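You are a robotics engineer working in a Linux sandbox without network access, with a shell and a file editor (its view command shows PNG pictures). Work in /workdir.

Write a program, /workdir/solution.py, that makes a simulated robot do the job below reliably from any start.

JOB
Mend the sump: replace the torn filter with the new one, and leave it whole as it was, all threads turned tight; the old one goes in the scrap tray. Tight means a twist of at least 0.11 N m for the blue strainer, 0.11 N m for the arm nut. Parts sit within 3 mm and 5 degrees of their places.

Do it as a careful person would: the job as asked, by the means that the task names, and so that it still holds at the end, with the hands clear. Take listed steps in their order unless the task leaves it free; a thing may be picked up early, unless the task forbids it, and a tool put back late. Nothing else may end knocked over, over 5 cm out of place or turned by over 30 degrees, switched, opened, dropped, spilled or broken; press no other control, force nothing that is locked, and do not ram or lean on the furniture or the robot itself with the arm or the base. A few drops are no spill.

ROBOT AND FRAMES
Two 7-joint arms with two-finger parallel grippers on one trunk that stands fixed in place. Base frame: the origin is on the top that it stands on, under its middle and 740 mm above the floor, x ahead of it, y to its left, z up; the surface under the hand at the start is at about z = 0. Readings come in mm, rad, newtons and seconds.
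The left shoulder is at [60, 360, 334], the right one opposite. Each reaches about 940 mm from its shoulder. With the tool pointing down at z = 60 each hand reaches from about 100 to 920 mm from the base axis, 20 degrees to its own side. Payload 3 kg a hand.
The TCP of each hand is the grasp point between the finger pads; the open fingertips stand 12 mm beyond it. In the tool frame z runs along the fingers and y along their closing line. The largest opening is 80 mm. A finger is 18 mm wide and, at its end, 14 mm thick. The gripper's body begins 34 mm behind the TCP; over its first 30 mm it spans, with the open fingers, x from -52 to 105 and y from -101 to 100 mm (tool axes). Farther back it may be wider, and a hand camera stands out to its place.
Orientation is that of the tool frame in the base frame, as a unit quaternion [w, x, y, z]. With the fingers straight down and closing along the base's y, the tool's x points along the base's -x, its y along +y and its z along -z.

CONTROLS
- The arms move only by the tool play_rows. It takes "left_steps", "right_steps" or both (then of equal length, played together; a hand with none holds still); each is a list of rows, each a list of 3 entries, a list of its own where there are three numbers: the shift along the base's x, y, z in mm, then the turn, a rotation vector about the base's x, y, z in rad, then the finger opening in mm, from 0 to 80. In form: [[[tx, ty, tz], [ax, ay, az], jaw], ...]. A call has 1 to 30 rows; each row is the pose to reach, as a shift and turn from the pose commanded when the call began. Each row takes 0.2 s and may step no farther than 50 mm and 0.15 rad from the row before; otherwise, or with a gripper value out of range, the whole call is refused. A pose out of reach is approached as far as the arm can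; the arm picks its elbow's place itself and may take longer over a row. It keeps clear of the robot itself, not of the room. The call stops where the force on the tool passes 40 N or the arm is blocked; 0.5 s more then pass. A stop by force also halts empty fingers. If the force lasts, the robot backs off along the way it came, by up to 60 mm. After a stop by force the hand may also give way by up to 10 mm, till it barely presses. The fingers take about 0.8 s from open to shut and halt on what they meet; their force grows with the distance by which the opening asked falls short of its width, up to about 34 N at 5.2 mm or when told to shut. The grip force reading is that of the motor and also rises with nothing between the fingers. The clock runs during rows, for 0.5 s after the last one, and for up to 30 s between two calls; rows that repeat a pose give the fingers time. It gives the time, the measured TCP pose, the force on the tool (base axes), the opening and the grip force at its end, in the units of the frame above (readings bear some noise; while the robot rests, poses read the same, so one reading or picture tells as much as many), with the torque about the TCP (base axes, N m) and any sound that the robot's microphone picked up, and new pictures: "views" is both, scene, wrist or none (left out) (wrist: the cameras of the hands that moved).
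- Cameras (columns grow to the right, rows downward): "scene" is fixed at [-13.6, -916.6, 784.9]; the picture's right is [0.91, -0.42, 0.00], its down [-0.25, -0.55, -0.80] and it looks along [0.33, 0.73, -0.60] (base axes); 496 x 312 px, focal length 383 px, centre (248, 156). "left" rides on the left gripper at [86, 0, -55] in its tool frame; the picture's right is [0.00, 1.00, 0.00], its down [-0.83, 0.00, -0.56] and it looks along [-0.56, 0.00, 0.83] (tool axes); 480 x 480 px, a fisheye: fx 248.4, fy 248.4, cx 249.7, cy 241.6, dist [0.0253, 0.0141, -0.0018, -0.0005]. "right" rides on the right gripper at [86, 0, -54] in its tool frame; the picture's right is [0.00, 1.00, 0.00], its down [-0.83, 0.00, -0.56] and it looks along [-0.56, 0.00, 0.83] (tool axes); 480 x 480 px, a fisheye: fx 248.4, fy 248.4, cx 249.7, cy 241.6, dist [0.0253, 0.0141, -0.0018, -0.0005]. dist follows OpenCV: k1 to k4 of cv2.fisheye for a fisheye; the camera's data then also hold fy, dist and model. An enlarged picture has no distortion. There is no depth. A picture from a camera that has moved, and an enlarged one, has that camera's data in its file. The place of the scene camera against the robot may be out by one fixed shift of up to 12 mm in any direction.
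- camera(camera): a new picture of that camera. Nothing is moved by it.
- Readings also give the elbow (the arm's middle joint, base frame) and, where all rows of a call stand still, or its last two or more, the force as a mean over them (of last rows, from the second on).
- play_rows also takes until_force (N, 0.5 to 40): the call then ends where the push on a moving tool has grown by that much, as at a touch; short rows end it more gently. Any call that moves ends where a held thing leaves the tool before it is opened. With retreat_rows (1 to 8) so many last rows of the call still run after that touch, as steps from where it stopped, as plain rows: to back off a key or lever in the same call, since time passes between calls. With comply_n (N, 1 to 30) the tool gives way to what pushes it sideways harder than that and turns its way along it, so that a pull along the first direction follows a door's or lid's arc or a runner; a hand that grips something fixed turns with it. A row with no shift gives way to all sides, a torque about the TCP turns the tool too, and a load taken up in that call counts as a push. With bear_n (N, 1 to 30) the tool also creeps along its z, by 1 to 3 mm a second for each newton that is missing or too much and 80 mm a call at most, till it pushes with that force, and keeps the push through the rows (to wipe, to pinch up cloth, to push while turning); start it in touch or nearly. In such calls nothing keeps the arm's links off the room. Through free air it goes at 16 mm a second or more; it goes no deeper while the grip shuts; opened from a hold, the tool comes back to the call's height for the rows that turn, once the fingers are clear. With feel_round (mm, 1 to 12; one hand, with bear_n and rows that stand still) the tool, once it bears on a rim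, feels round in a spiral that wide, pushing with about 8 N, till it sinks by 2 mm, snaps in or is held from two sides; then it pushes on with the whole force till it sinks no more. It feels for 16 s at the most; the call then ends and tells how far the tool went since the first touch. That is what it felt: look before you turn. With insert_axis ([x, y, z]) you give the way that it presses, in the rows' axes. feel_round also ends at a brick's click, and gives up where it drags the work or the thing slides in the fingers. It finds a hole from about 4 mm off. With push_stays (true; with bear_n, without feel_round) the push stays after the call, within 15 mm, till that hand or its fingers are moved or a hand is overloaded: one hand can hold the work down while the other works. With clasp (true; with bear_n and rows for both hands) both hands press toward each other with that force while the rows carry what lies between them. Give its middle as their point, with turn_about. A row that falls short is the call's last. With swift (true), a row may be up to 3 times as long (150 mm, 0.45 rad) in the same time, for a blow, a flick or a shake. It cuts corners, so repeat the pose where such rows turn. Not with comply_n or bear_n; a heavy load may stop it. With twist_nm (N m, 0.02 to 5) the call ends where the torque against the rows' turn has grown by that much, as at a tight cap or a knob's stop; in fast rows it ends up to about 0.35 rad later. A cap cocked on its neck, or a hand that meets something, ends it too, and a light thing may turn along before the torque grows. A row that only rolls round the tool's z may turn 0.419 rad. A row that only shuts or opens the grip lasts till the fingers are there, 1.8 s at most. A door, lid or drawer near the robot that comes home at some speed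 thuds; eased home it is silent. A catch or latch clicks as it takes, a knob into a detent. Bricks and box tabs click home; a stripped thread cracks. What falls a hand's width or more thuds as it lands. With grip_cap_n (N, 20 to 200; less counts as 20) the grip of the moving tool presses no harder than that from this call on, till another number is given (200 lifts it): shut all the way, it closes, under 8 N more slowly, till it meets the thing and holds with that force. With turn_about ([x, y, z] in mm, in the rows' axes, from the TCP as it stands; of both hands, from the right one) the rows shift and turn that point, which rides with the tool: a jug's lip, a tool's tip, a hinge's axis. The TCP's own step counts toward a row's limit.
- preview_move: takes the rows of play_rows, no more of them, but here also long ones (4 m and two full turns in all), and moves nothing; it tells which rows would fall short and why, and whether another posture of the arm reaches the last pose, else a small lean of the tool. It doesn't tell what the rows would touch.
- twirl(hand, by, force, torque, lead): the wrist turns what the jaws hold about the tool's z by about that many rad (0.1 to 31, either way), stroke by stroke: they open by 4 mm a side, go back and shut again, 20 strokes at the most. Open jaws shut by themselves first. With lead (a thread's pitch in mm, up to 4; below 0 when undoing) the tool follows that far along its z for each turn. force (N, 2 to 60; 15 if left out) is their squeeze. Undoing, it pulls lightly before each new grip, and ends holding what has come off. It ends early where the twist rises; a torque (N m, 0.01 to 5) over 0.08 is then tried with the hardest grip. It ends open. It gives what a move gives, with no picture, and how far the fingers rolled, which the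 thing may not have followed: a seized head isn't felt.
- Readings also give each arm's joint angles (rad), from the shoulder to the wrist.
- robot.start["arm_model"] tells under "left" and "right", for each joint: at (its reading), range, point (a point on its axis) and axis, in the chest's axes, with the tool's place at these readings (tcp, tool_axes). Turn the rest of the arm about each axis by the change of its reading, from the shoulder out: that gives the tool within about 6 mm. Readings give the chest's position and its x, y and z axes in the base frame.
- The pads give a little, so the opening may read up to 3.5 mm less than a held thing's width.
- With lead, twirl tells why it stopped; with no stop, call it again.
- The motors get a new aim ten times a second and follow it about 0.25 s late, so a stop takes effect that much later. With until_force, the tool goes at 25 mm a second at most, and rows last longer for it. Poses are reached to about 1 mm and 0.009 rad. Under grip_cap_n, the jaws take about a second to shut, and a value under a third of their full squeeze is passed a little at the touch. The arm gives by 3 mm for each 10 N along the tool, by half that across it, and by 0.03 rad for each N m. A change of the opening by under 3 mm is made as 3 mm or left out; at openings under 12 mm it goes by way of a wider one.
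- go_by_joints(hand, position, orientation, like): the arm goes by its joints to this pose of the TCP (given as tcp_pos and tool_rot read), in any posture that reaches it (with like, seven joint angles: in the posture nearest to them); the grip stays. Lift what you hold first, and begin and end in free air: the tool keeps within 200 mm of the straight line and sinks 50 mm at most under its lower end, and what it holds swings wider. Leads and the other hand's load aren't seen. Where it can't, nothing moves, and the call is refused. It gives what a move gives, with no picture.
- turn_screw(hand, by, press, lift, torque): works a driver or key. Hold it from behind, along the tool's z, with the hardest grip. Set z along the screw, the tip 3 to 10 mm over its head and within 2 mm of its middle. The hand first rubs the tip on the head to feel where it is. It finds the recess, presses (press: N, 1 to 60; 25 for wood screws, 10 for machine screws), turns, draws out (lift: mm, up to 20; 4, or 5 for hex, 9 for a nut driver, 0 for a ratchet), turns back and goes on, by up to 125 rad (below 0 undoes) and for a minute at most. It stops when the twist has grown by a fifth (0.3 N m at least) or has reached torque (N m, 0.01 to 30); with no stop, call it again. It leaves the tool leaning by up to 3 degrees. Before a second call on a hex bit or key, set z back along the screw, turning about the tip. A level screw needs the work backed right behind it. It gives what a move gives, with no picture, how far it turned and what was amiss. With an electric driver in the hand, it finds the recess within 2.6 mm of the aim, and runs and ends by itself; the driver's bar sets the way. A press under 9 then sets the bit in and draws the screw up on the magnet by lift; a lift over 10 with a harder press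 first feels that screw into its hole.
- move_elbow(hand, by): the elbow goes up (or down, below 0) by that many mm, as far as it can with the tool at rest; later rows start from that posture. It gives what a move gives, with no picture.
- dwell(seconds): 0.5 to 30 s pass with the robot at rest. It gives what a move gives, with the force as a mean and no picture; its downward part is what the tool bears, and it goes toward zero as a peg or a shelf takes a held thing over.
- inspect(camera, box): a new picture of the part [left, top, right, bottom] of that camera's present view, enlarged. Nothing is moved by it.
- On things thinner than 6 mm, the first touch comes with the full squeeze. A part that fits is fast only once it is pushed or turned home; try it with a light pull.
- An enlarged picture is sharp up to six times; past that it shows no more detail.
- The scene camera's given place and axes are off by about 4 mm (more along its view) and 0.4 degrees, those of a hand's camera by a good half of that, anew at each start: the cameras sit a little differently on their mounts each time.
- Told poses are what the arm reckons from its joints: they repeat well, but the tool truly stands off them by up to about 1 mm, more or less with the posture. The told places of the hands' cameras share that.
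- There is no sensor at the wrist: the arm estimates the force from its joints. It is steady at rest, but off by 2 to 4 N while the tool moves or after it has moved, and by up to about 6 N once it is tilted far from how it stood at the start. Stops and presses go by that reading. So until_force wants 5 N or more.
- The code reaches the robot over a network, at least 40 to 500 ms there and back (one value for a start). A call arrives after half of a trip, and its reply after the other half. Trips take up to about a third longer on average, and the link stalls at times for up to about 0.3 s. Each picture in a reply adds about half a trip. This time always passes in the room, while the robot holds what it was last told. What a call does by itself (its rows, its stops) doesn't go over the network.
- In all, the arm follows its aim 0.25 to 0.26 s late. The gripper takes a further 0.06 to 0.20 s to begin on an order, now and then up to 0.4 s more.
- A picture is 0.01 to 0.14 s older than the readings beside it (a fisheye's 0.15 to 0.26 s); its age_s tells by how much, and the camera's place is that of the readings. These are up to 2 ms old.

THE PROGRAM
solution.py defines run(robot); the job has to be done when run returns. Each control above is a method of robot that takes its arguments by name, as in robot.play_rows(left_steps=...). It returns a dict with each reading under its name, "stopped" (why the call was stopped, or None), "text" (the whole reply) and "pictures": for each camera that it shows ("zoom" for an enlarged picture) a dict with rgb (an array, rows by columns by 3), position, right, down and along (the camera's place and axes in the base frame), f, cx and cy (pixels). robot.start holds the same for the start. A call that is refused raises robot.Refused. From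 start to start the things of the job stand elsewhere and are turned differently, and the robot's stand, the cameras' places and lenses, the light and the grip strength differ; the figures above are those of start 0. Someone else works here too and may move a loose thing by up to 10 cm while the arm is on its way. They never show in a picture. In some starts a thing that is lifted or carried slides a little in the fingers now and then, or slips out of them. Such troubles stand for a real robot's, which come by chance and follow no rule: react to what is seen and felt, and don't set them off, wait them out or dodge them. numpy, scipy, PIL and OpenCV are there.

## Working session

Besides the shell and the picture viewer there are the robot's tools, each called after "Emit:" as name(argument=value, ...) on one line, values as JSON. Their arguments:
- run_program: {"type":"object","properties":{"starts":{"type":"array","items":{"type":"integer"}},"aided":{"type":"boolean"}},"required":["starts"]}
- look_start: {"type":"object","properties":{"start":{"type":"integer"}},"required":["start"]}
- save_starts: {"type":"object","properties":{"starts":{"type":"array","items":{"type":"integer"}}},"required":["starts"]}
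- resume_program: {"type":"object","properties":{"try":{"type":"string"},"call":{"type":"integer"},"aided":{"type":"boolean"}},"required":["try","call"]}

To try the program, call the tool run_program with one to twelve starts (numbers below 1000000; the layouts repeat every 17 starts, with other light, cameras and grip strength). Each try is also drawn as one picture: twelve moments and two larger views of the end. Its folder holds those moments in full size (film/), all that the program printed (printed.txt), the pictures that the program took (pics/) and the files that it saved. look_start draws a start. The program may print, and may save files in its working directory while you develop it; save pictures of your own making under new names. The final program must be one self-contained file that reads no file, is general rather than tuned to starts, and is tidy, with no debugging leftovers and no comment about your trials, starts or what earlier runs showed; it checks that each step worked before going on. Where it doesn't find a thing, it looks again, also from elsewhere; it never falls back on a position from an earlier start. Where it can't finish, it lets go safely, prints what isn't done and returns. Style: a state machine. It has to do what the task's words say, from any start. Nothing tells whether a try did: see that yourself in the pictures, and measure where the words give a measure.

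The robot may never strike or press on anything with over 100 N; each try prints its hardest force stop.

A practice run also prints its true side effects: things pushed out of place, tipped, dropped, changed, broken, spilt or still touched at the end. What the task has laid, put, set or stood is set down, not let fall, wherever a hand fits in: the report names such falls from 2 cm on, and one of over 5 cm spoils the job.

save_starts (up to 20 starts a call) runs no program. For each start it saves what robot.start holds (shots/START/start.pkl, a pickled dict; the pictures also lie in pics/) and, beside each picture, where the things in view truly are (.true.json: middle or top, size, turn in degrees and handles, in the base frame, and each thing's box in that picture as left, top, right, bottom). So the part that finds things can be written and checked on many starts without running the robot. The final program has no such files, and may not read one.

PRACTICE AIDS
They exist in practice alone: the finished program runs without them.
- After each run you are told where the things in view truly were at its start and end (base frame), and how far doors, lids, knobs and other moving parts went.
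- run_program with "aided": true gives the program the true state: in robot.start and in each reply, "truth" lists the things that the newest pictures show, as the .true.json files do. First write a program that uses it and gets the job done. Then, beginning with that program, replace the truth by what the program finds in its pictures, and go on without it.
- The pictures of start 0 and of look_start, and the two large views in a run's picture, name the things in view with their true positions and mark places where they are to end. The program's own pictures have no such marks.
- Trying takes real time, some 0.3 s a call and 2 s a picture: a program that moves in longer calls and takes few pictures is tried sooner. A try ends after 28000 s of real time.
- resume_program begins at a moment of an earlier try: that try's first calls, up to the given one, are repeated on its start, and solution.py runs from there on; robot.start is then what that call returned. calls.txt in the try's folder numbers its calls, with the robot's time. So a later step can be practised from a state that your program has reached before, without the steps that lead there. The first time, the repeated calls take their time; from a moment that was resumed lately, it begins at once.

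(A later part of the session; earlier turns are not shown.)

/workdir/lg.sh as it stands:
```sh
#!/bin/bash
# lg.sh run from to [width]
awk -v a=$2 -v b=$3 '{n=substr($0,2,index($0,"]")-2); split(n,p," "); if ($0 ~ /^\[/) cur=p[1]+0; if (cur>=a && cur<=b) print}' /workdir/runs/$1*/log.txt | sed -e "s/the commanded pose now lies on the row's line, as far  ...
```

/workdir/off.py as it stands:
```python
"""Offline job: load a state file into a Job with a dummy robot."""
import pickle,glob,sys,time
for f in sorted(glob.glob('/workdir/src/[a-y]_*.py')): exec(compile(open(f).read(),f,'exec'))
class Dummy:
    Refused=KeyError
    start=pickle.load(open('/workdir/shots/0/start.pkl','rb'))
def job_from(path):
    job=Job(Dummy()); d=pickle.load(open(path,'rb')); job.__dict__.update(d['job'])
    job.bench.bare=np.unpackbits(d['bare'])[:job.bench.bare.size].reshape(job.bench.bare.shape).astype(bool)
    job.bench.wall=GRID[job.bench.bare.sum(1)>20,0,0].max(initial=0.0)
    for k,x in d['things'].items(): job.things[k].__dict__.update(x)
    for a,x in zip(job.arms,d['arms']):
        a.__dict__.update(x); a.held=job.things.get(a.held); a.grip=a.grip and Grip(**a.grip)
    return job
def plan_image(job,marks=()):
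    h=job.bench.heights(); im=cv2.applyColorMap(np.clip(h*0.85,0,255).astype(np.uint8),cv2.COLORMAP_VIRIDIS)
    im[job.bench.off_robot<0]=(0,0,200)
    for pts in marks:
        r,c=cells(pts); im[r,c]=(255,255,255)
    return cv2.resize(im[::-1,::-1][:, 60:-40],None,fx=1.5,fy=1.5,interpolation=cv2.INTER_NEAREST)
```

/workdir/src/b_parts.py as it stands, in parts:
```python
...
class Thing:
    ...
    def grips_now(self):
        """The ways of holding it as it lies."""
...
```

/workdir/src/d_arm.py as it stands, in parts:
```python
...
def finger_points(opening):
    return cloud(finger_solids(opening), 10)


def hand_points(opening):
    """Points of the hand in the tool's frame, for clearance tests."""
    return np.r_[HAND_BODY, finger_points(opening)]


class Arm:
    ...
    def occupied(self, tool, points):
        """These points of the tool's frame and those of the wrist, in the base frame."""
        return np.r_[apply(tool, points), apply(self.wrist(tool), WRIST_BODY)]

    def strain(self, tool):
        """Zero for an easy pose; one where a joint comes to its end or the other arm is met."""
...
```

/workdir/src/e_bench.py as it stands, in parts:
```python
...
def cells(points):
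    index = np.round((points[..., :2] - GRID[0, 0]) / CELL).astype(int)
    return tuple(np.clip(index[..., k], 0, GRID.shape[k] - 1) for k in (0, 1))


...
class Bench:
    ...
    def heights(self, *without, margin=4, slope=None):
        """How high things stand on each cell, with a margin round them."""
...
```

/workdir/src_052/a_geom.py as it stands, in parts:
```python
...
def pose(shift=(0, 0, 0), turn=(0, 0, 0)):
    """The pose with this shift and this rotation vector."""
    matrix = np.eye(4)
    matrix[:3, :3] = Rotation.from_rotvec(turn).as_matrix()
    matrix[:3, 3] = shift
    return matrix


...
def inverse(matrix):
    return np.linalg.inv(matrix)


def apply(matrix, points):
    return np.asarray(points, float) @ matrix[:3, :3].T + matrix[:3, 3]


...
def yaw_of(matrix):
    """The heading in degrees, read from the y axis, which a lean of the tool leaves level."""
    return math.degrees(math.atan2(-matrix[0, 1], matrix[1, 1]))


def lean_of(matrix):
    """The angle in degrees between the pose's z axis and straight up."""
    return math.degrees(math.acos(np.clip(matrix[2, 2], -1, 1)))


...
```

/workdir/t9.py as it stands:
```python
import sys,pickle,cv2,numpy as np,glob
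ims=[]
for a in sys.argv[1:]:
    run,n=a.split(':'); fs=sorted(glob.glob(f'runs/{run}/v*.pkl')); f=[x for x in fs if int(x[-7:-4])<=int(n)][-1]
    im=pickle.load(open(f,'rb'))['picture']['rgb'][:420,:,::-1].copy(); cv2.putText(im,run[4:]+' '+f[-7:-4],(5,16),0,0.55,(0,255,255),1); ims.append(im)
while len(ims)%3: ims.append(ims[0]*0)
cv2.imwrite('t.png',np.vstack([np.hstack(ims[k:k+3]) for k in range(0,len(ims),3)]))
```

Emit:
run_program(starts=[101,106,120,122,108,103,104,111,112,113,115,116], aided=true)

```text
start 101: the program ran to its end; ended at 1540 s after 570 calls; force stops 0; side effects: dw filter on the floor; picture: runs/057_start101/film.png
truly, at the start (base frame, mm): filter middle [145.0, -252.0, 29.0], turned 92.0 degrees; steel screen middle [320.0, -50.0, 81.0], turned -90.0 degrees; spray arm middle [320.0, -95.0, 123.0], turned -90.0 degrees; blue strainer middle [320.0, -10.0, 72.0], turned -90.0 degrees; arm nut middle [320.0, -95.0, 146.0], turned -90.0 degrees; scrap tray top [468.0, -386.0, 4.0], turned -58.0 degrees; sump leaflet middle [550.0, 134.0, 133.0], turned -81.0 degrees; scrap tray middle [468.0, -386.0, 14.0], turned -58.0 degrees
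truly, at the end (base frame, mm): 
@155 TAKE_OFF spray arm: Trouble: the spray arm slipped in the right hand.
@289 PUT_IN filter: Trouble: there is no room for the filter.
@322 PUT_IN filter: Trouble: the filter slipped in the right hand.
@374 SET_RIGHT filter: Trouble: no hand can get at the filter.
@374 NUDGE filter: Trouble: not even a fingertip can shift the filter.
@383 SET_RIGHT filter: Trouble: no hand can get at the filter.
@383 NUDGE filter: Trouble: not even a fingertip can shift the filter.
@567 RECOVER : Giving up: can't find the filter.
@570 RECOVER : Not in place: filter, steel screen, blue strainer, spray arm, arm nut

start 106: the program ran to its end; ended at 1748 s after 737 calls; force stops 1, the hardest at 52 N; side effects: dw torn was dropped, not set down; picture: runs/057_start106/film.png
truly, at the start (base frame, mm): filter middle [279.0, -256.0, 29.0], turned -67.0 degrees; steel screen middle [320.0, -50.0, 81.0], turned -90.0 degrees; spray arm middle [320.0, -95.0, 123.0], turned -90.0 degrees; blue strainer middle [320.0, -10.0, 72.0], turned -90.0 degrees; arm nut middle [320.0, -95.0, 146.0], turned -90.0 degrees; scrap tray top [506.0, -351.0, 4.0], turned -92.0 degrees; sump leaflet middle [582.0, 182.0, 133.0], turned -87.0 degrees; scrap tray middle [506.0, -351.0, 14.0], turned -92.0 degrees
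truly, at the end (base frame, mm): steel screen middle [320.0, -50.0, 81.0], turned -90.0 degrees; spray arm middle [320.0, -95.0, 123.0], turned 90.0 degrees; blue strainer middle [320.0, -10.0, 72.0], turned -7.0 degrees; arm nut middle [320.0, -95.0, 146.0], turned 6.0 degrees; torn filter middle [512.0, -355.0, 33.0], turned -176.0 degrees; scrap tray top [509.0, -354.0, 4.0], turned -92.0 degrees; sump leaflet middle [582.0, 182.0, 133.0], turned -87.0 degrees; scrap tray middle [509.0, -354.0, 14.0], turned -92.0 degrees
@155 TAKE_OFF spray arm: Trouble: the spray arm slipped in the right hand.
@271 SCRAP torn filter: Trouble: the torn filter slipped in the right hand.
@347 PUT_IN filter: Trouble: the filter slipped in the left hand.
@356 SET_RIGHT filter: Trouble: no hand can get at the filter.
@374 SET_RIGHT filter: Trouble: no hand can get at the filter.
@557 PUT_IN blue strainer: The blue strainer is tight: it bore 0.55 N m.
@715 PUT_IN arm nut: The arm nut is tight: it bore 0.56 N m.
@737 CHECK : The sump is mended.

start 120: the program ran to its end; ended at 1081 s after 497 calls; force stops 0; side effects: dw torn was dropped, not set down; picture: runs/057_start120/film.png
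truly, at the start (base frame, mm): filter middle [148.0, -210.0, 29.0], turned 145.0 degrees; steel screen middle [370.0, -100.0, 81.0], turned -90.0 degrees; spray arm middle [370.0, -145.0, 123.0], turned -90.0 degrees; blue strainer middle [370.0, -60.0, 72.0], turned -90.0 degrees; arm nut middle [370.0, -145.0, 146.0], turned -90.0 degrees; scrap tray top [469.0, -356.0, 4.0], turned -59.0 degrees; sump leaflet middle [603.0, 118.0, 133.0], turned -87.0 degrees; scrap tray middle [469.0, -356.0, 14.0], turned -59.0 degrees
truly, at the end (base frame, mm): steel screen middle [369.0, -549.0, 11.0], turned 135.0 degrees; spray arm middle [249.0, 149.0, 11.0], turned -120.0 degrees; arm nut middle [410.0, 231.0, 11.0], turned -5.0 degrees; torn filter middle [459.0, -355.0, 27.0], turned -150.0 degrees; scrap tray top [473.0, -361.0, 4.0], turned -60.0 degrees
@151 TAKE_OFF spray arm: Trouble: the spray arm slipped in the right hand.
@278 SCRAP torn filter: Trouble: the torn filter slipped in the right hand.
@287 SET_RIGHT torn filter: Trouble: no hand can get at the torn filter.
@305 SET_RIGHT torn filter: Trouble: no hand can get at the torn filter.
@494 NUDGE torn filter: Giving up: can't find the torn filter.
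@497 NUDGE torn filter: Not in place: torn filter, filter, steel screen, blue strainer, spray arm, arm nut

start 122: the program ran to its end; ended at 1196 s after 661 calls; force stops 0; side effects: none; picture: runs/057_start122/film.png
truly, at the start (base frame, mm): filter middle [245.0, -350.0, 29.0], turned 87.0 degrees; steel screen middle [370.0, -150.0, 81.0], turned -90.0 degrees; spray arm middle [370.0, -195.0, 123.0], turned -90.0 degrees; blue strainer middle [370.0, -110.0, 72.0], turned -90.0 degrees; arm nut middle [370.0, -195.0, 146.0], turned -90.0 degrees; scrap tray top [523.0, -362.0, 4.0], turned -125.0 degrees; sump leaflet middle [586.0, 138.0, 133.0], turned -90.0 degrees; scrap tray middle [523.0, -362.0, 14.0], turned -125.0 degrees
truly, at the end (base frame, mm): steel screen middle [370.0, -150.0, 81.0], turned -90.0 degrees; spray arm middle [370.0, -194.0, 123.0], turned 90.0 degrees; blue strainer middle [370.0, -110.0, 72.0], turned -96.0 degrees; arm nut middle [370.0, -195.0, 146.0], turned 4.0 degrees; torn filter middle [524.0, -368.0, 33.0], turned -7.0 degrees; scrap tray top [523.0, -366.0, 4.0], turned -125.0 degrees; sump leaflet middle [587.0, 139.0, 133.0], turned -90.0 degrees; scrap tray middle [523.0, -366.0, 14.0], turned -125.0 degrees
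@151 TAKE_OFF spray arm: Trouble: the spray arm slipped in the left hand.
@231 TAKE_OFF steel screen: Trouble: the steel screen slipped in the right hand.
@356 PUT_IN filter: Trouble: the filter slipped in the left hand.
@513 PUT_IN blue strainer: The blue strainer is tight: it bore 0.30 N m.
@639 PUT_IN arm nut: The arm nut is tight: it bore 0.62 N m.
@661 CHECK : The sump is mended.

start 108: the program ran to its end; ended at 1610 s after 797 calls; force stops 0; side effects: none; picture: runs/057_start108/film.png
truly, at the start (base frame, mm): filter middle [254.0, -283.0, 29.0], turned -134.0 degrees; steel screen middle [320.0, -50.0, 81.0], turned -90.0 degrees; spray arm middle [320.0, -95.0, 123.0], turned -90.0 degrees; blue strainer middle [320.0, -10.0, 72.0], turned -90.0 degrees; arm nut middle [320.0, -95.0, 146.0], turned -90.0 degrees; scrap tray top [407.0, -386.0, 4.0], turned -61.0 degrees; sump leaflet middle [526.0, 269.0, 133.0], turned -91.0 degrees; scrap tray middle [407.0, -386.0, 14.0], turned -61.0 degrees
truly, at the end (base frame, mm): steel screen middle [320.0, -50.0, 81.0], turned -90.0 degrees; spray arm middle [320.0, -94.0, 123.0], turned -90.0 degrees; blue strainer middle [320.0, -10.0, 72.0], turned 26.0 degrees; arm nut middle [320.0, -95.0, 146.0], turned 33.0 degrees; torn filter middle [408.0, -386.0, 33.0], turned -8.0 degrees; scrap tray top [408.0, -386.0, 4.0], turned -61.0 degrees; sump leaflet middle [526.0, 269.0, 133.0], turned -91.0 degrees; scrap tray middle [408.0, -386.0, 14.0], turned -61.0 degrees
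@221 TAKE_OFF steel screen: Trouble: the steel screen slipped in the right hand.
@272 SCRAP torn filter: Trouble: the torn filter slipped in the right hand.
@425 PUT_IN blue strainer: Trouble: the blue strainer slipped in the left hand.
@661 PUT_IN blue strainer: The blue strainer is tight: it bore 0.34 N m.
@779 PUT_IN arm nut: The arm nut is tight: it bore 0.24 N m.
@797 CHECK : The sump is mended.

start 103: the program ran to its end; ended at 1798 s after 833 calls; force stops 0; side effects: none; picture: runs/057_start103/film.png
truly, at the start (base frame, mm): filter middle [148.0, -210.0, 29.0], turned 145.0 degrees; steel screen middle [370.0, -100.0, 81.0], turned -90.0 degrees; spray arm middle [370.0, -145.0, 123.0], turned -90.0 degrees; blue strainer middle [370.0, -60.0, 72.0], turned -90.0 degrees; arm nut middle [370.0, -145.0, 146.0], turned -90.0 degrees; scrap tray top [469.0, -356.0, 4.0], turned -59.0 degrees; sump leaflet middle [603.0, 118.0, 133.0], turned -87.0 degrees; scrap tray middle [469.0, -356.0, 14.0], turned -59.0 degrees
truly, at the end (base frame, mm): steel screen middle [371.0, -100.0, 81.0], turned -90.0 degrees; spray arm middle [551.0, -210.0, 11.0], turned -155.0 degrees; blue strainer middle [370.0, -60.0, 72.0], turned 54.0 degrees; arm nut middle [211.0, 49.0, 11.0], turned -79.0 degrees; torn filter middle [483.0, -382.0, 33.0], turned -42.0 degrees; scrap tray top [480.0, -382.0, 4.0], turned -64.0 degrees
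@155 TAKE_OFF spray arm: Trouble: the spray arm slipped in the right hand.
@177 TURN_OVER spray arm: Trouble: no hand can get at the spray arm.
@195 TURN_OVER spray arm: Trouble: no hand can get at the spray arm.
@269 TAKE_OFF blue strainer: Trouble: the blue strainer slipped in the left hand.
@294 TAKE_OFF steel screen: Trouble: the steel screen slipped in the right hand.
@589 PUT_IN blue strainer: The blue strainer is tight: it bore 0.65 N m.
@602 PUT_IN spray arm: Trouble: the fingers met something on their way down to the spray arm.
@630 PUT_IN spray arm: Trouble: the fingers met something on their way down to the spray arm.
@829 RECOVER : Giving up: can't find the spray arm.
@833 RECOVER : Not in place: spray arm, arm nut

start 104: the program ran to its end; ended at 1024 s after 566 calls; force stops 0; side effects: none; picture: runs/057_start104/film.png
truly, at the start (base frame, mm): filter middle [133.0, -210.0, 29.0], turned -41.0 degrees; steel screen middle [370.0, -100.0, 81.0], turned -90.0 degrees; spray arm middle [370.0, -145.0, 123.0], turned -90.0 degrees; blue strainer middle [370.0, -60.0, 72.0], turned -90.0 degrees; arm nut middle [370.0, -145.0, 146.0], turned -90.0 degrees; scrap tray top [262.0, -428.0, 4.0], turned 10.0 degrees; sump leaflet middle [590.0, 130.0, 133.0], turned -78.0 degrees; scrap tray middle [262.0, -428.0, 14.0], turned 10.0 degrees
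truly, at the end (base frame, mm): steel screen middle [370.0, -100.0, 81.0], turned -90.0 degrees; spray arm middle [721.0, -311.0, 11.0], turned -90.0 degrees; blue strainer middle [370.0, -60.0, 72.0], turned -97.0 degrees; arm nut middle [210.0, 50.0, 11.0], turned -73.0 degrees; torn filter middle [266.0, -431.0, 33.0], turned 159.0 degrees; scrap tray top [262.0, -428.0, 4.0], turned 10.0 degrees
@155 TAKE_OFF spray arm: Trouble: the spray arm slipped in the right hand.
@323 PUT_IN filter: Trouble: the filter slipped in the left hand.
@419 PUT_IN steel screen: Trouble: the steel screen slipped in the right hand.
@519 PUT_IN blue strainer: The blue strainer is tight: it bore 0.48 N m.
@524 TURN_OVER spray arm: Trouble: no hand can get at the spray arm.
@524 NUDGE spray arm: Trouble: not even a fingertip can shift the spray arm.
@533 TURN_OVER spray arm: Trouble: no hand can get at the spray arm.
@533 NUDGE spray arm: Trouble: not even a fingertip can shift the spray arm.
@563 RECOVER : Giving up: can't find the spray arm.
@566 RECOVER : Not in place: spray arm, arm nut

start 111: the program ran to its end; ended at 1733 s after 790 calls; force stops 0; side effects: none; picture: runs/057_start111/film.png
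truly, at the start (base frame, mm): filter middle [307.0, -406.0, 29.0], turned 92.0 degrees; steel screen middle [320.0, -50.0, 81.0], turned -90.0 degrees; spray arm middle [320.0, -95.0, 123.0], turned -90.0 degrees; blue strainer middle [320.0, -10.0, 72.0], turned -90.0 degrees; arm nut middle [320.0, -95.0, 146.0], turned -90.0 degrees; scrap tray top [478.0, -289.0, 4.0], turned -94.0 degrees; sump leaflet middle [550.0, 148.0, 133.0], turned -84.0 degrees; scrap tray middle [478.0, -289.0, 14.0], turned -94.0 degrees
truly, at the end (base frame, mm): steel screen middle [320.0, -50.0, 81.0], turned -90.0 degrees; spray arm middle [320.0, -94.0, 123.0], turned -90.0 degrees; blue strainer middle [320.0, -10.0, 72.0], turned -94.0 degrees; arm nut middle [320.0, -95.0, 146.0], turned 0.0 degrees; torn filter middle [478.0, -289.0, 33.0], turned 6.0 degrees; scrap tray top [478.0, -289.0, 4.0], turned -94.0 degrees; sump leaflet middle [550.0, 148.0, 133.0], turned -84.0 degrees; scrap tray middle [478.0, -289.0, 14.0], turned -94.0 degrees
@288 PUT_IN filter: Trouble: the filter slipped in the right hand.
@339 PUT_IN filter: Trouble: the filter slipped in the left hand.
@348 SET_RIGHT filter: Trouble: no hand can get at the filter.
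@370 SET_RIGHT filter: Trouble: no hand can get at the filter.
@646 PUT_IN blue strainer: The blue strainer is tight: it bore 0.29 N m.
@768 PUT_IN arm nut: The arm nut is tight: it bore 0.64 N m.
@790 CHECK : The sump is mended.

start 112: the program ran to its end; ended at 1371 s after 709 calls; force stops 0; side effects: none; picture: runs/057_start112/film.png
truly, at the start (base frame, mm): filter middle [418.0, -462.0, 29.0], turned 138.0 degrees; steel screen middle [370.0, -100.0, 81.0], turned -90.0 degrees; spray arm middle [370.0, -145.0, 123.0], turned -90.0 degrees; blue strainer middle [370.0, -60.0, 72.0], turned -90.0 degrees; arm nut middle [370.0, -145.0, 146.0], turned -90.0 degrees; scrap tray top [346.0, -325.0, 4.0], turned 63.0 degrees; scrap tray middle [346.0, -325.0, 14.0], turned 63.0 degrees; sump leaflet middle [609.0, 208.0, 133.0], turned -92.0 degrees
truly, at the end (base frame, mm): steel screen middle [370.0, -100.0, 81.0], turned -90.0 degrees; spray arm middle [370.0, -144.0, 123.0], turned -90.0 degrees; blue strainer middle [370.0, -60.0, 72.0], turned -129.0 degrees; arm nut middle [370.0, -145.0, 146.0], turned 102.0 degrees; torn filter middle [348.0, -324.0, 33.0], turned -112.0 degrees; scrap tray top [346.0, -325.0, 4.0], turned 63.0 degrees; sump leaflet middle [583.0, 204.0, 133.0], turned -99.0 degrees
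@134 TAKE_OFF arm nut: Trouble: the arm nut slipped in the left hand.
@234 TAKE_OFF spray arm: Trouble: the spray arm slipped in the right hand.
@251 SET_RIGHT arm nut: Trouble: the arm nut isn't where it was.
@297 TAKE_OFF blue strainer: Trouble: the blue strainer slipped in the left hand.
@502 PUT_IN blue strainer: The blue strainer is tight: it bore 0.50 N m.
@691 PUT_IN arm nut: The arm nut is tight: it bore 0.46 N m.
@709 CHECK : The sump is mended.

start 113: the program ran to its end; ended at 1623 s after 621 calls; force stops 2, the hardest at 40 N; side effects: none; picture: runs/057_start113/film.png
truly, at the start (base frame, mm): filter middle [80.0, -187.0, 29.0], turned -116.0 degrees; steel screen middle [320.0, -50.0, 81.0], turned -90.0 degrees; spray arm middle [320.0, -95.0, 123.0], turned -90.0 degrees; blue strainer middle [320.0, -10.0, 72.0], turned -90.0 degrees; arm nut middle [320.0, -95.0, 146.0], turned -90.0 degrees; scrap tray top [391.0, -289.0, 4.0], turned 62.0 degrees; sump leaflet middle [513.0, 285.0, 133.0], turned -86.0 degrees; scrap tray middle [391.0, -289.0, 14.0], turned 62.0 degrees
truly, at the end (base frame, mm): filter middle [322.0, -9.0, 61.0], turned -81.0 degrees; steel screen middle [370.0, -530.0, 11.0], turned 135.0 degrees; spray arm middle [550.0, -310.0, 11.0], turned -120.0 degrees; blue strainer middle [330.0, 150.0, 25.0], turned -158.0 degrees; arm nut middle [611.0, -90.0, 11.0], turned -8.0 degrees; torn filter middle [391.0, -290.0, 33.0], turned -57.0 degrees; scrap tray top [391.0, -289.0, 4.0], turned 62.0 degrees
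@235 SCRAP torn filter: Trouble: the torn filter slipped in the left hand.
@338 PUT_IN filter: Trouble: the filter slipped in the left hand.
@417 PUT_IN filter: Trouble: the filter slipped in the left hand.
@427 SET_RIGHT filter: Trouble: no hand can get at the filter.
@445 SET_RIGHT filter: Trouble: no hand can get at the filter.
@618 NUDGE filter: Giving up: can't find the filter.
@621 NUDGE filter: Not in place: filter, steel screen, blue strainer, spray arm, arm nut

start 115: the program ran to its end; ended at 1632 s after 791 calls; force stops 0; side effects: none; picture: runs/057_start115/film.png
truly, at the start (base frame, mm): filter middle [192.0, -229.0, 29.0], turned 29.0 degrees; steel screen middle [370.0, -200.0, 81.0], turned -90.0 degrees; spray arm middle [370.0, -245.0, 123.0], turned -90.0 degrees; blue strainer middle [370.0, -160.0, 72.0], turned -90.0 degrees; arm nut middle [370.0, -245.0, 146.0], turned -90.0 degrees; scrap tray top [302.0, -497.0, 4.0], turned 158.0 degrees; sump leaflet middle [602.0, 72.0, 133.0], turned -98.0 degrees; scrap tray middle [302.0, -497.0, 14.0], turned 158.0 degrees
truly, at the end (base frame, mm): steel screen middle [370.0, -200.0, 81.0], turned -90.0 degrees; spray arm middle [370.0, -245.0, 123.0], turned -90.0 degrees; blue strainer middle [370.0, -160.0, 72.0], turned -96.0 degrees; arm nut middle [370.0, -245.0, 146.0], turned 24.0 degrees; torn filter middle [302.0, -495.0, 33.0], turned 153.0 degrees; scrap tray top [302.0, -497.0, 4.0], turned 158.0 degrees
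@134 TAKE_OFF arm nut: Trouble: the arm nut slipped in the left hand.
@209 TAKE_OFF steel screen: Trouble: the steel screen slipped in the right hand.
@312 PUT_IN filter: Trouble: the filter slipped in the left hand.
@410 TURN_OVER steel screen: Trouble: the left arm out of reach.
@441 TURN_OVER steel screen: Trouble: the left arm out of reach.
@622 PUT_IN blue strainer: The blue strainer is tight: it bore 0.43 N m.
@769 PUT_IN arm nut: The arm nut is tight: it bore 0.36 N m.
@791 CHECK : The sump is mended.

start 116: the program ran to its end; ended at 1148 s after 598 calls; force stops 0; side effects: none; picture: runs/057_start116/film.png
truly, at the start (base frame, mm): filter middle [316.0, -443.0, 29.0], turned 9.0 degrees; steel screen middle [320.0, -250.0, 81.0], turned -90.0 degrees; spray arm middle [320.0, -295.0, 123.0], turned -90.0 degrees; blue strainer middle [320.0, -210.0, 72.0], turned -90.0 degrees; arm nut middle [320.0, -295.0, 146.0], turned -90.0 degrees; scrap tray top [176.0, -617.0, 4.0], turned 42.0 degrees; sump leaflet middle [579.0, -5.0, 133.0], turned -89.0 degrees; scrap tray middle [176.0, -617.0, 14.0], turned 42.0 degrees
truly, at the end (base frame, mm): steel screen middle [320.0, -250.0, 81.0], turned -90.0 degrees; spray arm middle [320.0, -296.0, 123.0], turned -90.0 degrees; blue strainer middle [320.0, -210.0, 72.0], turned -29.0 degrees; arm nut middle [320.0, -295.0, 146.0], turned -3.0 degrees; torn filter middle [178.0, -617.0, 33.0], turned 24.0 degrees; scrap tray top [176.0, -617.0, 4.0], turned 42.0 degrees
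@184 TAKE_OFF blue strainer: Trouble: the blue strainer slipped in the left hand.
@208 TAKE_OFF steel screen: Trouble: the steel screen slipped in the right hand.
@258 SCRAP torn filter: Trouble: the torn filter slipped in the left hand.
@442 PUT_IN blue strainer: The blue strainer is tight: it bore 0.51 N m.
@572 PUT_IN arm nut: The arm nut is tight: it bore 0.64 N m.
@598 CHECK : The sump is mended.
```

```bash
cd /workdir; (./lg.sh 057_start106 269 330 200) | sed 's/ J \[[^]]*\]//' | grep "STATE\|PRINT\|INJ\|believed\|seen_in\|shut_on\|plan\|examine \|set_down \|feel" | cut -c1-175 | head -24; grep -n "stopped\|passed" runs/057_start106/log.txt | grep -v "as was asked\|twist\|torque" | cut -c1-260 | head -3; echo; ./lg.sh 057_start103 592 604 200 | sed 's/ J \[[^]]*\]//' | grep -v "scrap\|arm nut\|torn\|photo" | cut -c1-175; python3 t9.py 057_start103:599 057_start113:427 057_start113:423 057_start120:287 057_start120:480 057_start101:374
```

```text
[269 562.7] INJECTED DROP torn filter (489.3 -305.2 213.9 y51.8 l0.3)
[271 567.5] PRINT Trouble: the torn filter slipped in the right hand.
[271 567.5] STATE RECOVER 
[271 567.5] STATE FIND torn filter
[280 585.5] examine [torn filter:(483.8 -357.8 25.3 y-105.5 l65.6),(489.4 -305.2 213.9 y51.8 l0.2)] -> True 33.3s 
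[280 585.5] STATE SET_RIGHT torn filter
[280 585.5] plan [torn filter:(483.8 -357.8 25.3 y-105.5 l65.6),None,False] -> [<right (478.5 -384.0 42.7 y78.5 l12.0) 0.35>,None] 0.2s
[290 630.7] photo grasp<fetch<clear_away torn filter believed (482.8 -357.9 25.6 y-105.8 l64.1) 
[290 630.7] seen_in_hand [(482.8 -358.4 25.1 y-105.6 l64.1),0.93]
[294 641.1] photo check_grip<set_down<put_aside torn filter believed (549.6 -609.7 73.0 y-112.0 l0.3) 
[294 641.1] seen_in_hand [(549.6 -610.7 72.8 y-111.8 l0.1),0.98]
[302 656.5] set_down [right,(549.8 -610.0 0.2 y170.3 l0.4)] -> None 1.2s
[302 656.5] STATE SCRAP torn filter
[302 656.5] plan [torn filter:(551.0 -611.4 0.0 y-27.7 l0.0),(504.9 -355.8 4.0 y86.3 l0.0),False] -> [<right (551.0 -611.4 52.0 y17.9 l0.0) 0.00>,None] 0.1s
[312 673.6] photo grasp<fetch<scrap torn filter believed (550.9 -610.9 -0.2 y17.9 l0.3) 
[312 673.6] seen_in_hand [(552.0 -610.7 -1.1 y17.9 l0.3),0.72]
[316 681.0] photo sight<scrap<work torn filter believed (505.0 -356.1 113.4 y45.3 l0.1) 
[319 684.2] photo check_grip<set_down<scrap torn filter believed (511.7 -354.7 72.9 y45.8 l0.1) 
[319 684.2] seen_in_hand [(512.0 -354.8 72.4 y45.8 l0.1),0.77]
[327 699.4] set_down [right,(511.9 -354.1 4.0 y87.8 l0.0)] -> None 1.4s
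[327 699.4] STATE PUT_IN filter
[327 699.4] plan [filter:(279.5 -260.2 0.0 y-6.1 l0.0),(319.6 -9.2 12.0 y-0.4 l0.0),True] -> [<left (279.5 -260.2 52.0 y-115.5 l0.0) 0.25>,None] 0.1s
561:[453 1121.1]     play l 14 {'until_force': 20} (307.1 -9.3 95.3 y-104.7 l0.2) F [0.5, -0.3, -1.9] Tz 0.01 o 0.0 J [0.5, 0.2, 0.4, 2.6, -0.2, 0.4, -0.7] ['stopped in row 12 (left hand): the force on the tool passed its limit at 52 N (the readings are from a

[593 1226.0] play l 3 (369.5 -59.8 154.3 y-65.0 l0.3) F [-0.16,0.06,0.11] Tz -0.17 o 59.4 
[594 1226.0] confirm [.,blue strainer:(369.8 -59.5 47.0 y0.1 l0.0)] -> True 0.0s TRUE [370.0,-60.0,72.0] y54.0 t0 [47.0,97.0]
[594 1226.0] STATE PUT_IN spray arm
[594 1226.0] plan [spray arm:(551.2 -210.9 0.0 y115.3 l0.0),(370.0 -144.5 112.0 y0.1 l0.0),True] -> [<left (551.2 -210.9 17.5 y-154.7 l25.0) 0.79>,<right (370.0 -144.5 127.0 y
[596 1232.5] play l 26 (551.2 -211.0 127.7 y-154.7 l25.0) F [1.04,-0.45,-0.7] Tz -0.03 o 59.4 
[597 1232.5] locate [[.],spray arm:(551.4 -208.9 0.0 y115.3 l0.0),[ 551.2 -210.9 0. ],160,[]] -> True 0.8s TRUE [551.0,-210.0,11.0] y-155.0 t0 [0.0,22.0]
[597 1232.5] sight [left,spray arm:(551.4 -208.9 0.0 y115.3 l0.0)] -> None 0.9s TRUE [551.0,-210.0,11.0] y-155.0 t0 [0.0,22.0]
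[599 1235.3] play l 3 (551.1 -210.7 89.4 y-154.8 l25.0) F [-0.02,-0.45,-0.88] Tz -0.14 o 59.4 
[600 1235.3] locate [[.],spray arm:(551.0 -209.3 0.0 y115.3 l0.0),[ 551.4 -208.9 0. ],160,[]] -> True 1.3s TRUE [551.0,-210.0,11.0] y-155.0 t0 [0.0,22.0]
[600 1235.3] sight [left,spray arm:(551.0 -209.3 0.0 y115.3 l0.0)] -> None 1.4s TRUE [551.0,-210.0,11.0] y-155.0 t0 [0.0,22.0]
[601 1238.6] play l 5 (551.2 -209.3 42.7 y-154.8 l25.0) F [1.4,-0.5,-0.1] Tz 0.08 o 59.4 
[602 1240.6] play l 10 {uf: 7.0} (553.4 -211.4 31.9 y-154.6 l25.0) F [0.2,-0.5,-1.5] Tz 0.08 o 59.4 ['the left forearm leant on something,up to 21 N','row 8: the arm 
[602 1240.6] PRINT Trouble: the fingers met something on their way down to the spray arm.
[602 1240.6] STATE RECOVER 
[603 1241.7] play l 1 (553.4 -211.4 31.9 y-154.6 l25.0) F [0.23,-0.58,-1.65] Tz 0.08 o 73.4 ['the left forearm leant on something,up to 6 N']
[604 1244.8] play l 12 {uf: 12} (552.9 -211.7 64.7 y-154.6 l25.0) F [-0.7,-0.5,-1.0] Tz -0.13 o 73.4 ['the left forearm leant on something,up to 5 N']
[604 1244.8] STATE FIND spray arm
```

View /workdir/t.png

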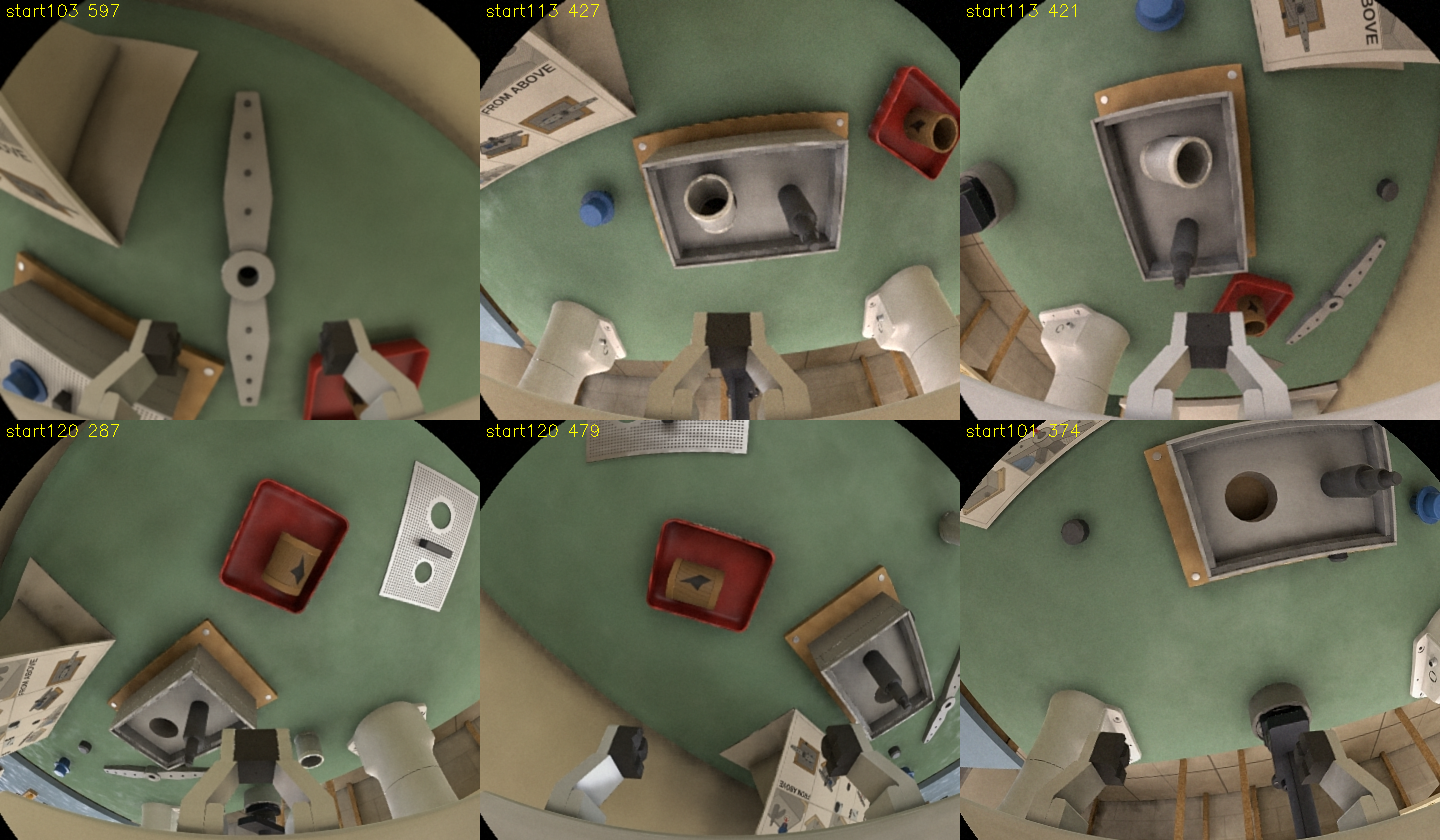

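```bash
cd /workdir && grep -c "leant on" runs/04[5-9]*/log.txt runs/05*/log.txt | grep -v ":0"; grep -h "leant on" runs/04[5-9]*/log.txt runs/05*/log.txt | sed 's/ F .*J / J /' | cut -c1-200 | awk 'NR%6==1' | head; ./lg.sh 057_start113 417 447 200 | sed 's/ J \[[^]]*\]//' | grep "STATE\|PRINT\|INJ\|examine \|confirm\|play\|plan" | cut -c1-175 | tail -14; ./lg.sh 057_start101 280 292 200 | sed 's/ J \[[^]]*\]//' | grep "STATE\|PRINT\|spot\|plan" | cut -c1-220; ls runs/057_start101/state2[6-9]*
```

```text
runs/050_start108/log.txt:3
runs/052_start106/log.txt:2
runs/052_start120/log.txt:2
runs/057_start103/log.txt:15
[643 1564.0]     play l 11 {'until_force': 7.0} (617.9 -26.8 101.8 y-28.7 l1.3) J [0.4, 0.7, 0.2, 1.7, -0.2, 0.8, 0.2] ['the left wrist leant on something, up to 46 N', 'hardest press of base, trunk o
[369  764.5]     play r 30  (287.5 -370.0 221.5 y15.3 l54.9) J [0.4, -0.2, -0.3, 2.6, -0.2, 1.6, -0.1] ['the right upper arm leant on something, up to 13 N']
[658 1375.9]     play l 10 {'until_force': 7.0} (553.0 -211.9 29.0 y-154.6 l25.1) J [0.7, 1.1, 0.3, 1.2, -0.9, 0.9, -1.2] ['the left forearm leant on something, up to 31 N', 'hardest press of base, tr
[771 1648.0]     play l 10 {'until_force': 7.0} (553.3 -212.5 28.5 y-154.5 l25.1) J [0.7, 1.1, 0.3, 1.2, -0.9, 0.9, -1.2] ['the left forearm leant on something, up to 33 N', 'hardest press of base, tr
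[432 955.3] play l 1 (363.8 -10.6 153.4 y-105.0 l0.2) F [0.29,-0.11,0.89] Tz 0.03 o 0.0 
[433 961.0] play l 24 {uf: 6} (364.1 -10.7 93.4 y-105.0 l0.2) F [0.6,-1.5,1.5] Tz -0.01 o 0.0 
[434 964.0] play l 14 {uf: 20} (334.0 -11.1 97.2 y-105.0 l0.4) F [0.7,-1.3,2.4] Tz -0.06 o 0.0 ['row 11: the force on the tool passed its limit at 40 N (the readings 
[435 967.5] play l 13 {uf: 12} (333.5 -10.8 137.1 y-105.0 l0.4) F [-0.4,-1.4,0.5] Tz -0.11 o 0.0 
[436 969.2] play l 1 (333.3 -10.9 136.9 y-105.0 l0.4) F [-0.4,-1.37,0.51] Tz -0.12 o 79.9 
[436 969.2] STATE FIND filter
[438 971.7] play l 6 (278.1 -9.1 249.7 y-104.4 l0.3) F [0.98,0.07,0.22] Tz -0.21 o 79.9 
[441 978.3] play l 15 (278.8 -9.2 249.3 y-14.4 l0.1) F [1.18,-0.51,-0.56] Tz -0.08 o 79.9 
[444 986.6] play l 26 (278.6 -9.1 249.5 y165.5 l0.3) F [-0.31,-0.88,1.67] Tz -0.06 o 79.9 
[445 986.6] examine [filter:(298.6 -10.4 46.3 y-14.6 l55.7),(278.7 -9.4 41.1 y157.4 l46.5)] -> True 25.4s TRUE [321.0,-11.0,62.0] y-76.0 t125 [20.0,104.0]
[445 986.6] STATE SET_RIGHT filter
[445 986.6] PRINT Trouble: no hand can get at the filter.
[445 986.6] STATE NUDGE filter
[447 1014.2] play l 15 (366.9 -12.4 153.3 y-105.1 l0.0) F [-1.33,-0.6,1.49] Tz -0.03 o 79.9 
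[289 572.6] PRINT Trouble: there is no room for the filter.
[289 572.6] STATE RECOVER 
[290 579.2] spot [filter:None,(-0.0 0.0 0.0 y-0.0 l0.0),[<left None inf>],[ 144.1 -252.2 87. ],[[ 470. -210. 0.]],[]] -> (170.0 130.0 0.0 y-0.0 l0.0) 0.3s
runs/057_start101/state274.pkl
runs/057_start101/state289.pkl
```

```bash
cd /workdir && ./lg.sh 057_start113 417 428 200 | grep "examine \|INJ" | cut -c1-200;  grep "examine \[filter" runs/057_start113/log.txt | tail -8 | cut -c1-190; ./lg.sh 057_start101 274 289 200 | sed 's/ J \[[^]]*\]//' | grep "STATE\|PRINT\|spot\|plan" | cut -c1-220; python3 - <<'E'
from off import *
job=job_from('/workdir/runs/057_start101/state274.pkl')
for k,t in job.things.items(): print(k, None if t.pose is None else np.round(t.pose[:3,3]), t.perched)
print(job.kept_free)
im=plan_image(job); cv2.imwrite('p.png',im)
E
```

```text
[427 923.0] examine [filter:(303.7 -9.5 41.1 y157.4 l46.5),(354.8 -31.5 91.6 y-90.6 l0.1)] -> True 25.0s TRUE [324.0,-9.0,61.0] y-79.0 t134 [20.0,102.0]
[481 1113.2]   examine [filter:(299.4 -10.6 45.4 y-98.0 l54.4), (274.5 -9.1 45.1 y-1.7 l54.4)] -> True 25.1s TRUE [322.0, -11.0, 62.0] y-97.0 t126 [22.0, 101.0]
[499 1175.8]   examine [filter:(299.8 -9.2 44.8 y10.6 l53.4), (274.4 -10.5 45.4 y-98.0 l54.4)] -> True 25.6s TRUE [322.0, -9.0, 62.0] y-105.0 t128 [19.0, 104.0]
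[517 1238.7]   examine [filter:(303.6 -11.8 41.9 y-30.1 l46.9), (274.8 -9.2 44.8 y10.6 l53.4)] -> True 25.0s TRUE [323.0, -12.0, 61.0] y-100.0 t134 [20.0, 102.0]
[535 1302.1]   examine [filter:(301.1 -9.5 43.3 y22.9 l51.5), (278.6 -11.7 41.9 y-30.1 l46.9)] -> True 26.6s TRUE [322.0, -9.0, 61.0] y-100.0 t129 [21.0, 102.0]
[553 1366.3]   examine [filter:(300.0 -9.6 44.4 y173.5 l53.6), (276.1 -9.2 43.3 y22.9 l51.5)] -> True 26.7s TRUE [322.0, -9.0, 61.0] y-81.0 t127 [21.0, 102.0]
[571 1430.4]   examine [filter:(299.9 -9.6 44.6 y-20.2 l53.9), (275.0 -9.6 44.4 y173.5 l53.6)] -> True 26.4s TRUE [322.0, -9.0, 62.0] y-58.0 t127 [17.0, 106.0]
[589 1494.8]   examine [filter:(298.7 -10.7 46.1 y13.3 l55.9), (274.9 -9.4 44.6 y-20.2 l53.9)] -> True 26.4s TRUE [321.0, -11.0, 62.0] y-30.0 t125 [21.0, 103.0]
[607 1558.6]   examine [filter:(299.3 -10.3 45.2 y11.2 l54.6), (273.7 -10.6 46.1 y13.3 l55.9)] -> True 25.4s TRUE [322.0, -10.0, 62.0] y-60.0 t126 [17.0, 106.0]
[274 540.9] STATE PUT_IN filter
[274 540.9] plan [filter:(144.6 -251.5 0.0 y-35.6 l0.0),(320.5 -9.8 12.0 y-0.1 l0.0),True] -> [<left (144.6 -251.5 50.0 y-127.1 l35.0) 0.42>,<left (320.5 -9.8 64.0 y-90.1 l0.0) 0.00>] 0.1s
[289 572.6] PRINT Trouble: there is no room for the filter.
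[289 572.6] STATE RECOVER 
arm nut [350. 190.   0.] False
spray arm [ 378. -276.   22.] False
blue strainer [ 290. -250.    0.] False
steel screen [ 351. -570.    0.] False
torn filter [ 472. -386.    4.] False
filter [ 145. -251.    0.] False
scrap tray [ 472. -386.    0.] False
sump [320. -50.   0.] False
[array([ 470., -210.,    0.])]
```

View /workdir/p.png

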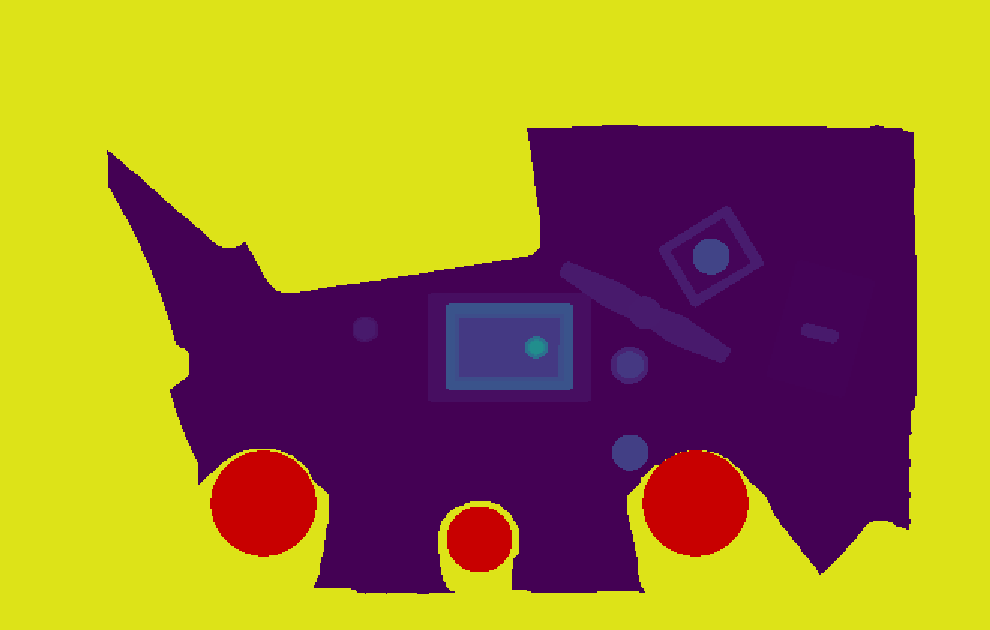

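```bash
cd /workdir && ls runs/057_start113/state42* && python3 - <<'E'
from off import *
for st in ('427','445'):
    job=job_from(f'/workdir/runs/057_start113/state{st}.pkl')
    th=job.things['filter']; ax=th.pose[:3,2]; print('axis',np.round(ax,2),np.round(apply(th.pose,th.middle)))
    for slope in (None,1.6):
        H=job.bench.heights(th,slope=slope); out=[]
        for g in th.grips_now():
            tool=th.pose@inverse(g.pose)
            for arm in job.arms:
                pts=arm.occupied(tool,np.r_[hand_points(g.opening),finger_points(g.width)])
                d=pts[:,2]-H[cells(pts)]; k=np.argmin(d)
                out.append((round(d[k],1),arm.side,round(arm.strain(tool),2),round(yaw_of(tool)),round(180-lean_of(tool)),np.round(tool[:3,3]),g.askew,np.round(pts[k]),np.round(apply(inverse(tool),pts[k]))))
        for o in sorted([o for o in out if o[2]<1.3],key=lambda o:-o[0])[:5]: print(slope,*o)
E
```

```text
runs/057_start113/state427.pkl
axis [ 0.72 -0.    0.69] [324. -10.  61.]
None -8.7 right 0.15 0 36 [341. -10.  78.] False [341.  34.  61.] [-10.  44.  13.]
None -15.6 right 0.05 45 12 [323. -10.  66.] True [289.  33.  54.] [-3. 55. 13.]
None -15.6 left 0.92 45 12 [323. -10.  66.] True [289.  33.  54.] [-3. 55. 13.]
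None -15.6 right 0.62 -135 12 [323. -10.  66.] True [289.  33.  54.] [  3. -55.  13.]
None -15.6 left 0.04 -135 12 [323. -10.  66.] True [289.  33.  54.] [  3. -55.  13.]
1.6 -8.7 right 0.15 0 36 [341. -10.  78.] False [341.  34.  61.] [-10.  44.  13.]
1.6 -8.7 left 0.16 0 36 [341. -10.  78.] False [341.  34.  61.] [-10.  44.  13.]
1.6 -9.2 right 0.16 0 44 [341. -10.  77.] False [339.  34.  61.] [-10.  44.  13.]
1.6 -9.2 left 0.18 0 44 [341. -10.  77.] False [339.  34.  61.] [-10.  44.  13.]
1.6 -9.3 right 0.17 0 50 [342. -10.  77.] False [338.  34.  61.] [-10.  44.  13.]
axis [ 0.83 -0.01  0.56] [322. -11.  62.]
None -9.4 right 0.15 0 36 [340. -11.  77.] False [341.  33.  61.] [-10.  44.  13.]
None -14.0 right 0.05 45 12 [321. -11.  68.] True [287.  32.  56.] [-3. 55. 13.]
None -14.0 left 0.92 45 12 [321. -11.  68.] True [287.  32.  56.] [-3. 55. 13.]
None -14.0 right 0.04 135 12 [323. -11.  68.] True [358.  31.  56.] [ -3. -55.  13.]
None -14.0 left 0.6 135 12 [323. -11.  68.] True [358.  31.  56.] [ -3. -55.  13.]
1.6 -9.4 right 0.15 0 36 [340. -11.  77.] False [341.  33.  61.] [-10.  44.  13.]
1.6 -9.4 left 0.16 0 36 [340. -11.  77.] False [341.  33.  61.] [-10.  44.  13.]
1.6 -9.8 right 0.16 0 44 [341. -11.  77.] False [339.  33.  60.] [-10.  44.  13.]
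1.6 -9.8 left 0.18 0 44 [341. -11.  77.] False [339.  33.  60.] [-10.  44.  13.]
1.6 -10.0 right 0.18 0 50 [341. -11.  76.] False [338.  33.  60.] [-10.  44.  13.]
```

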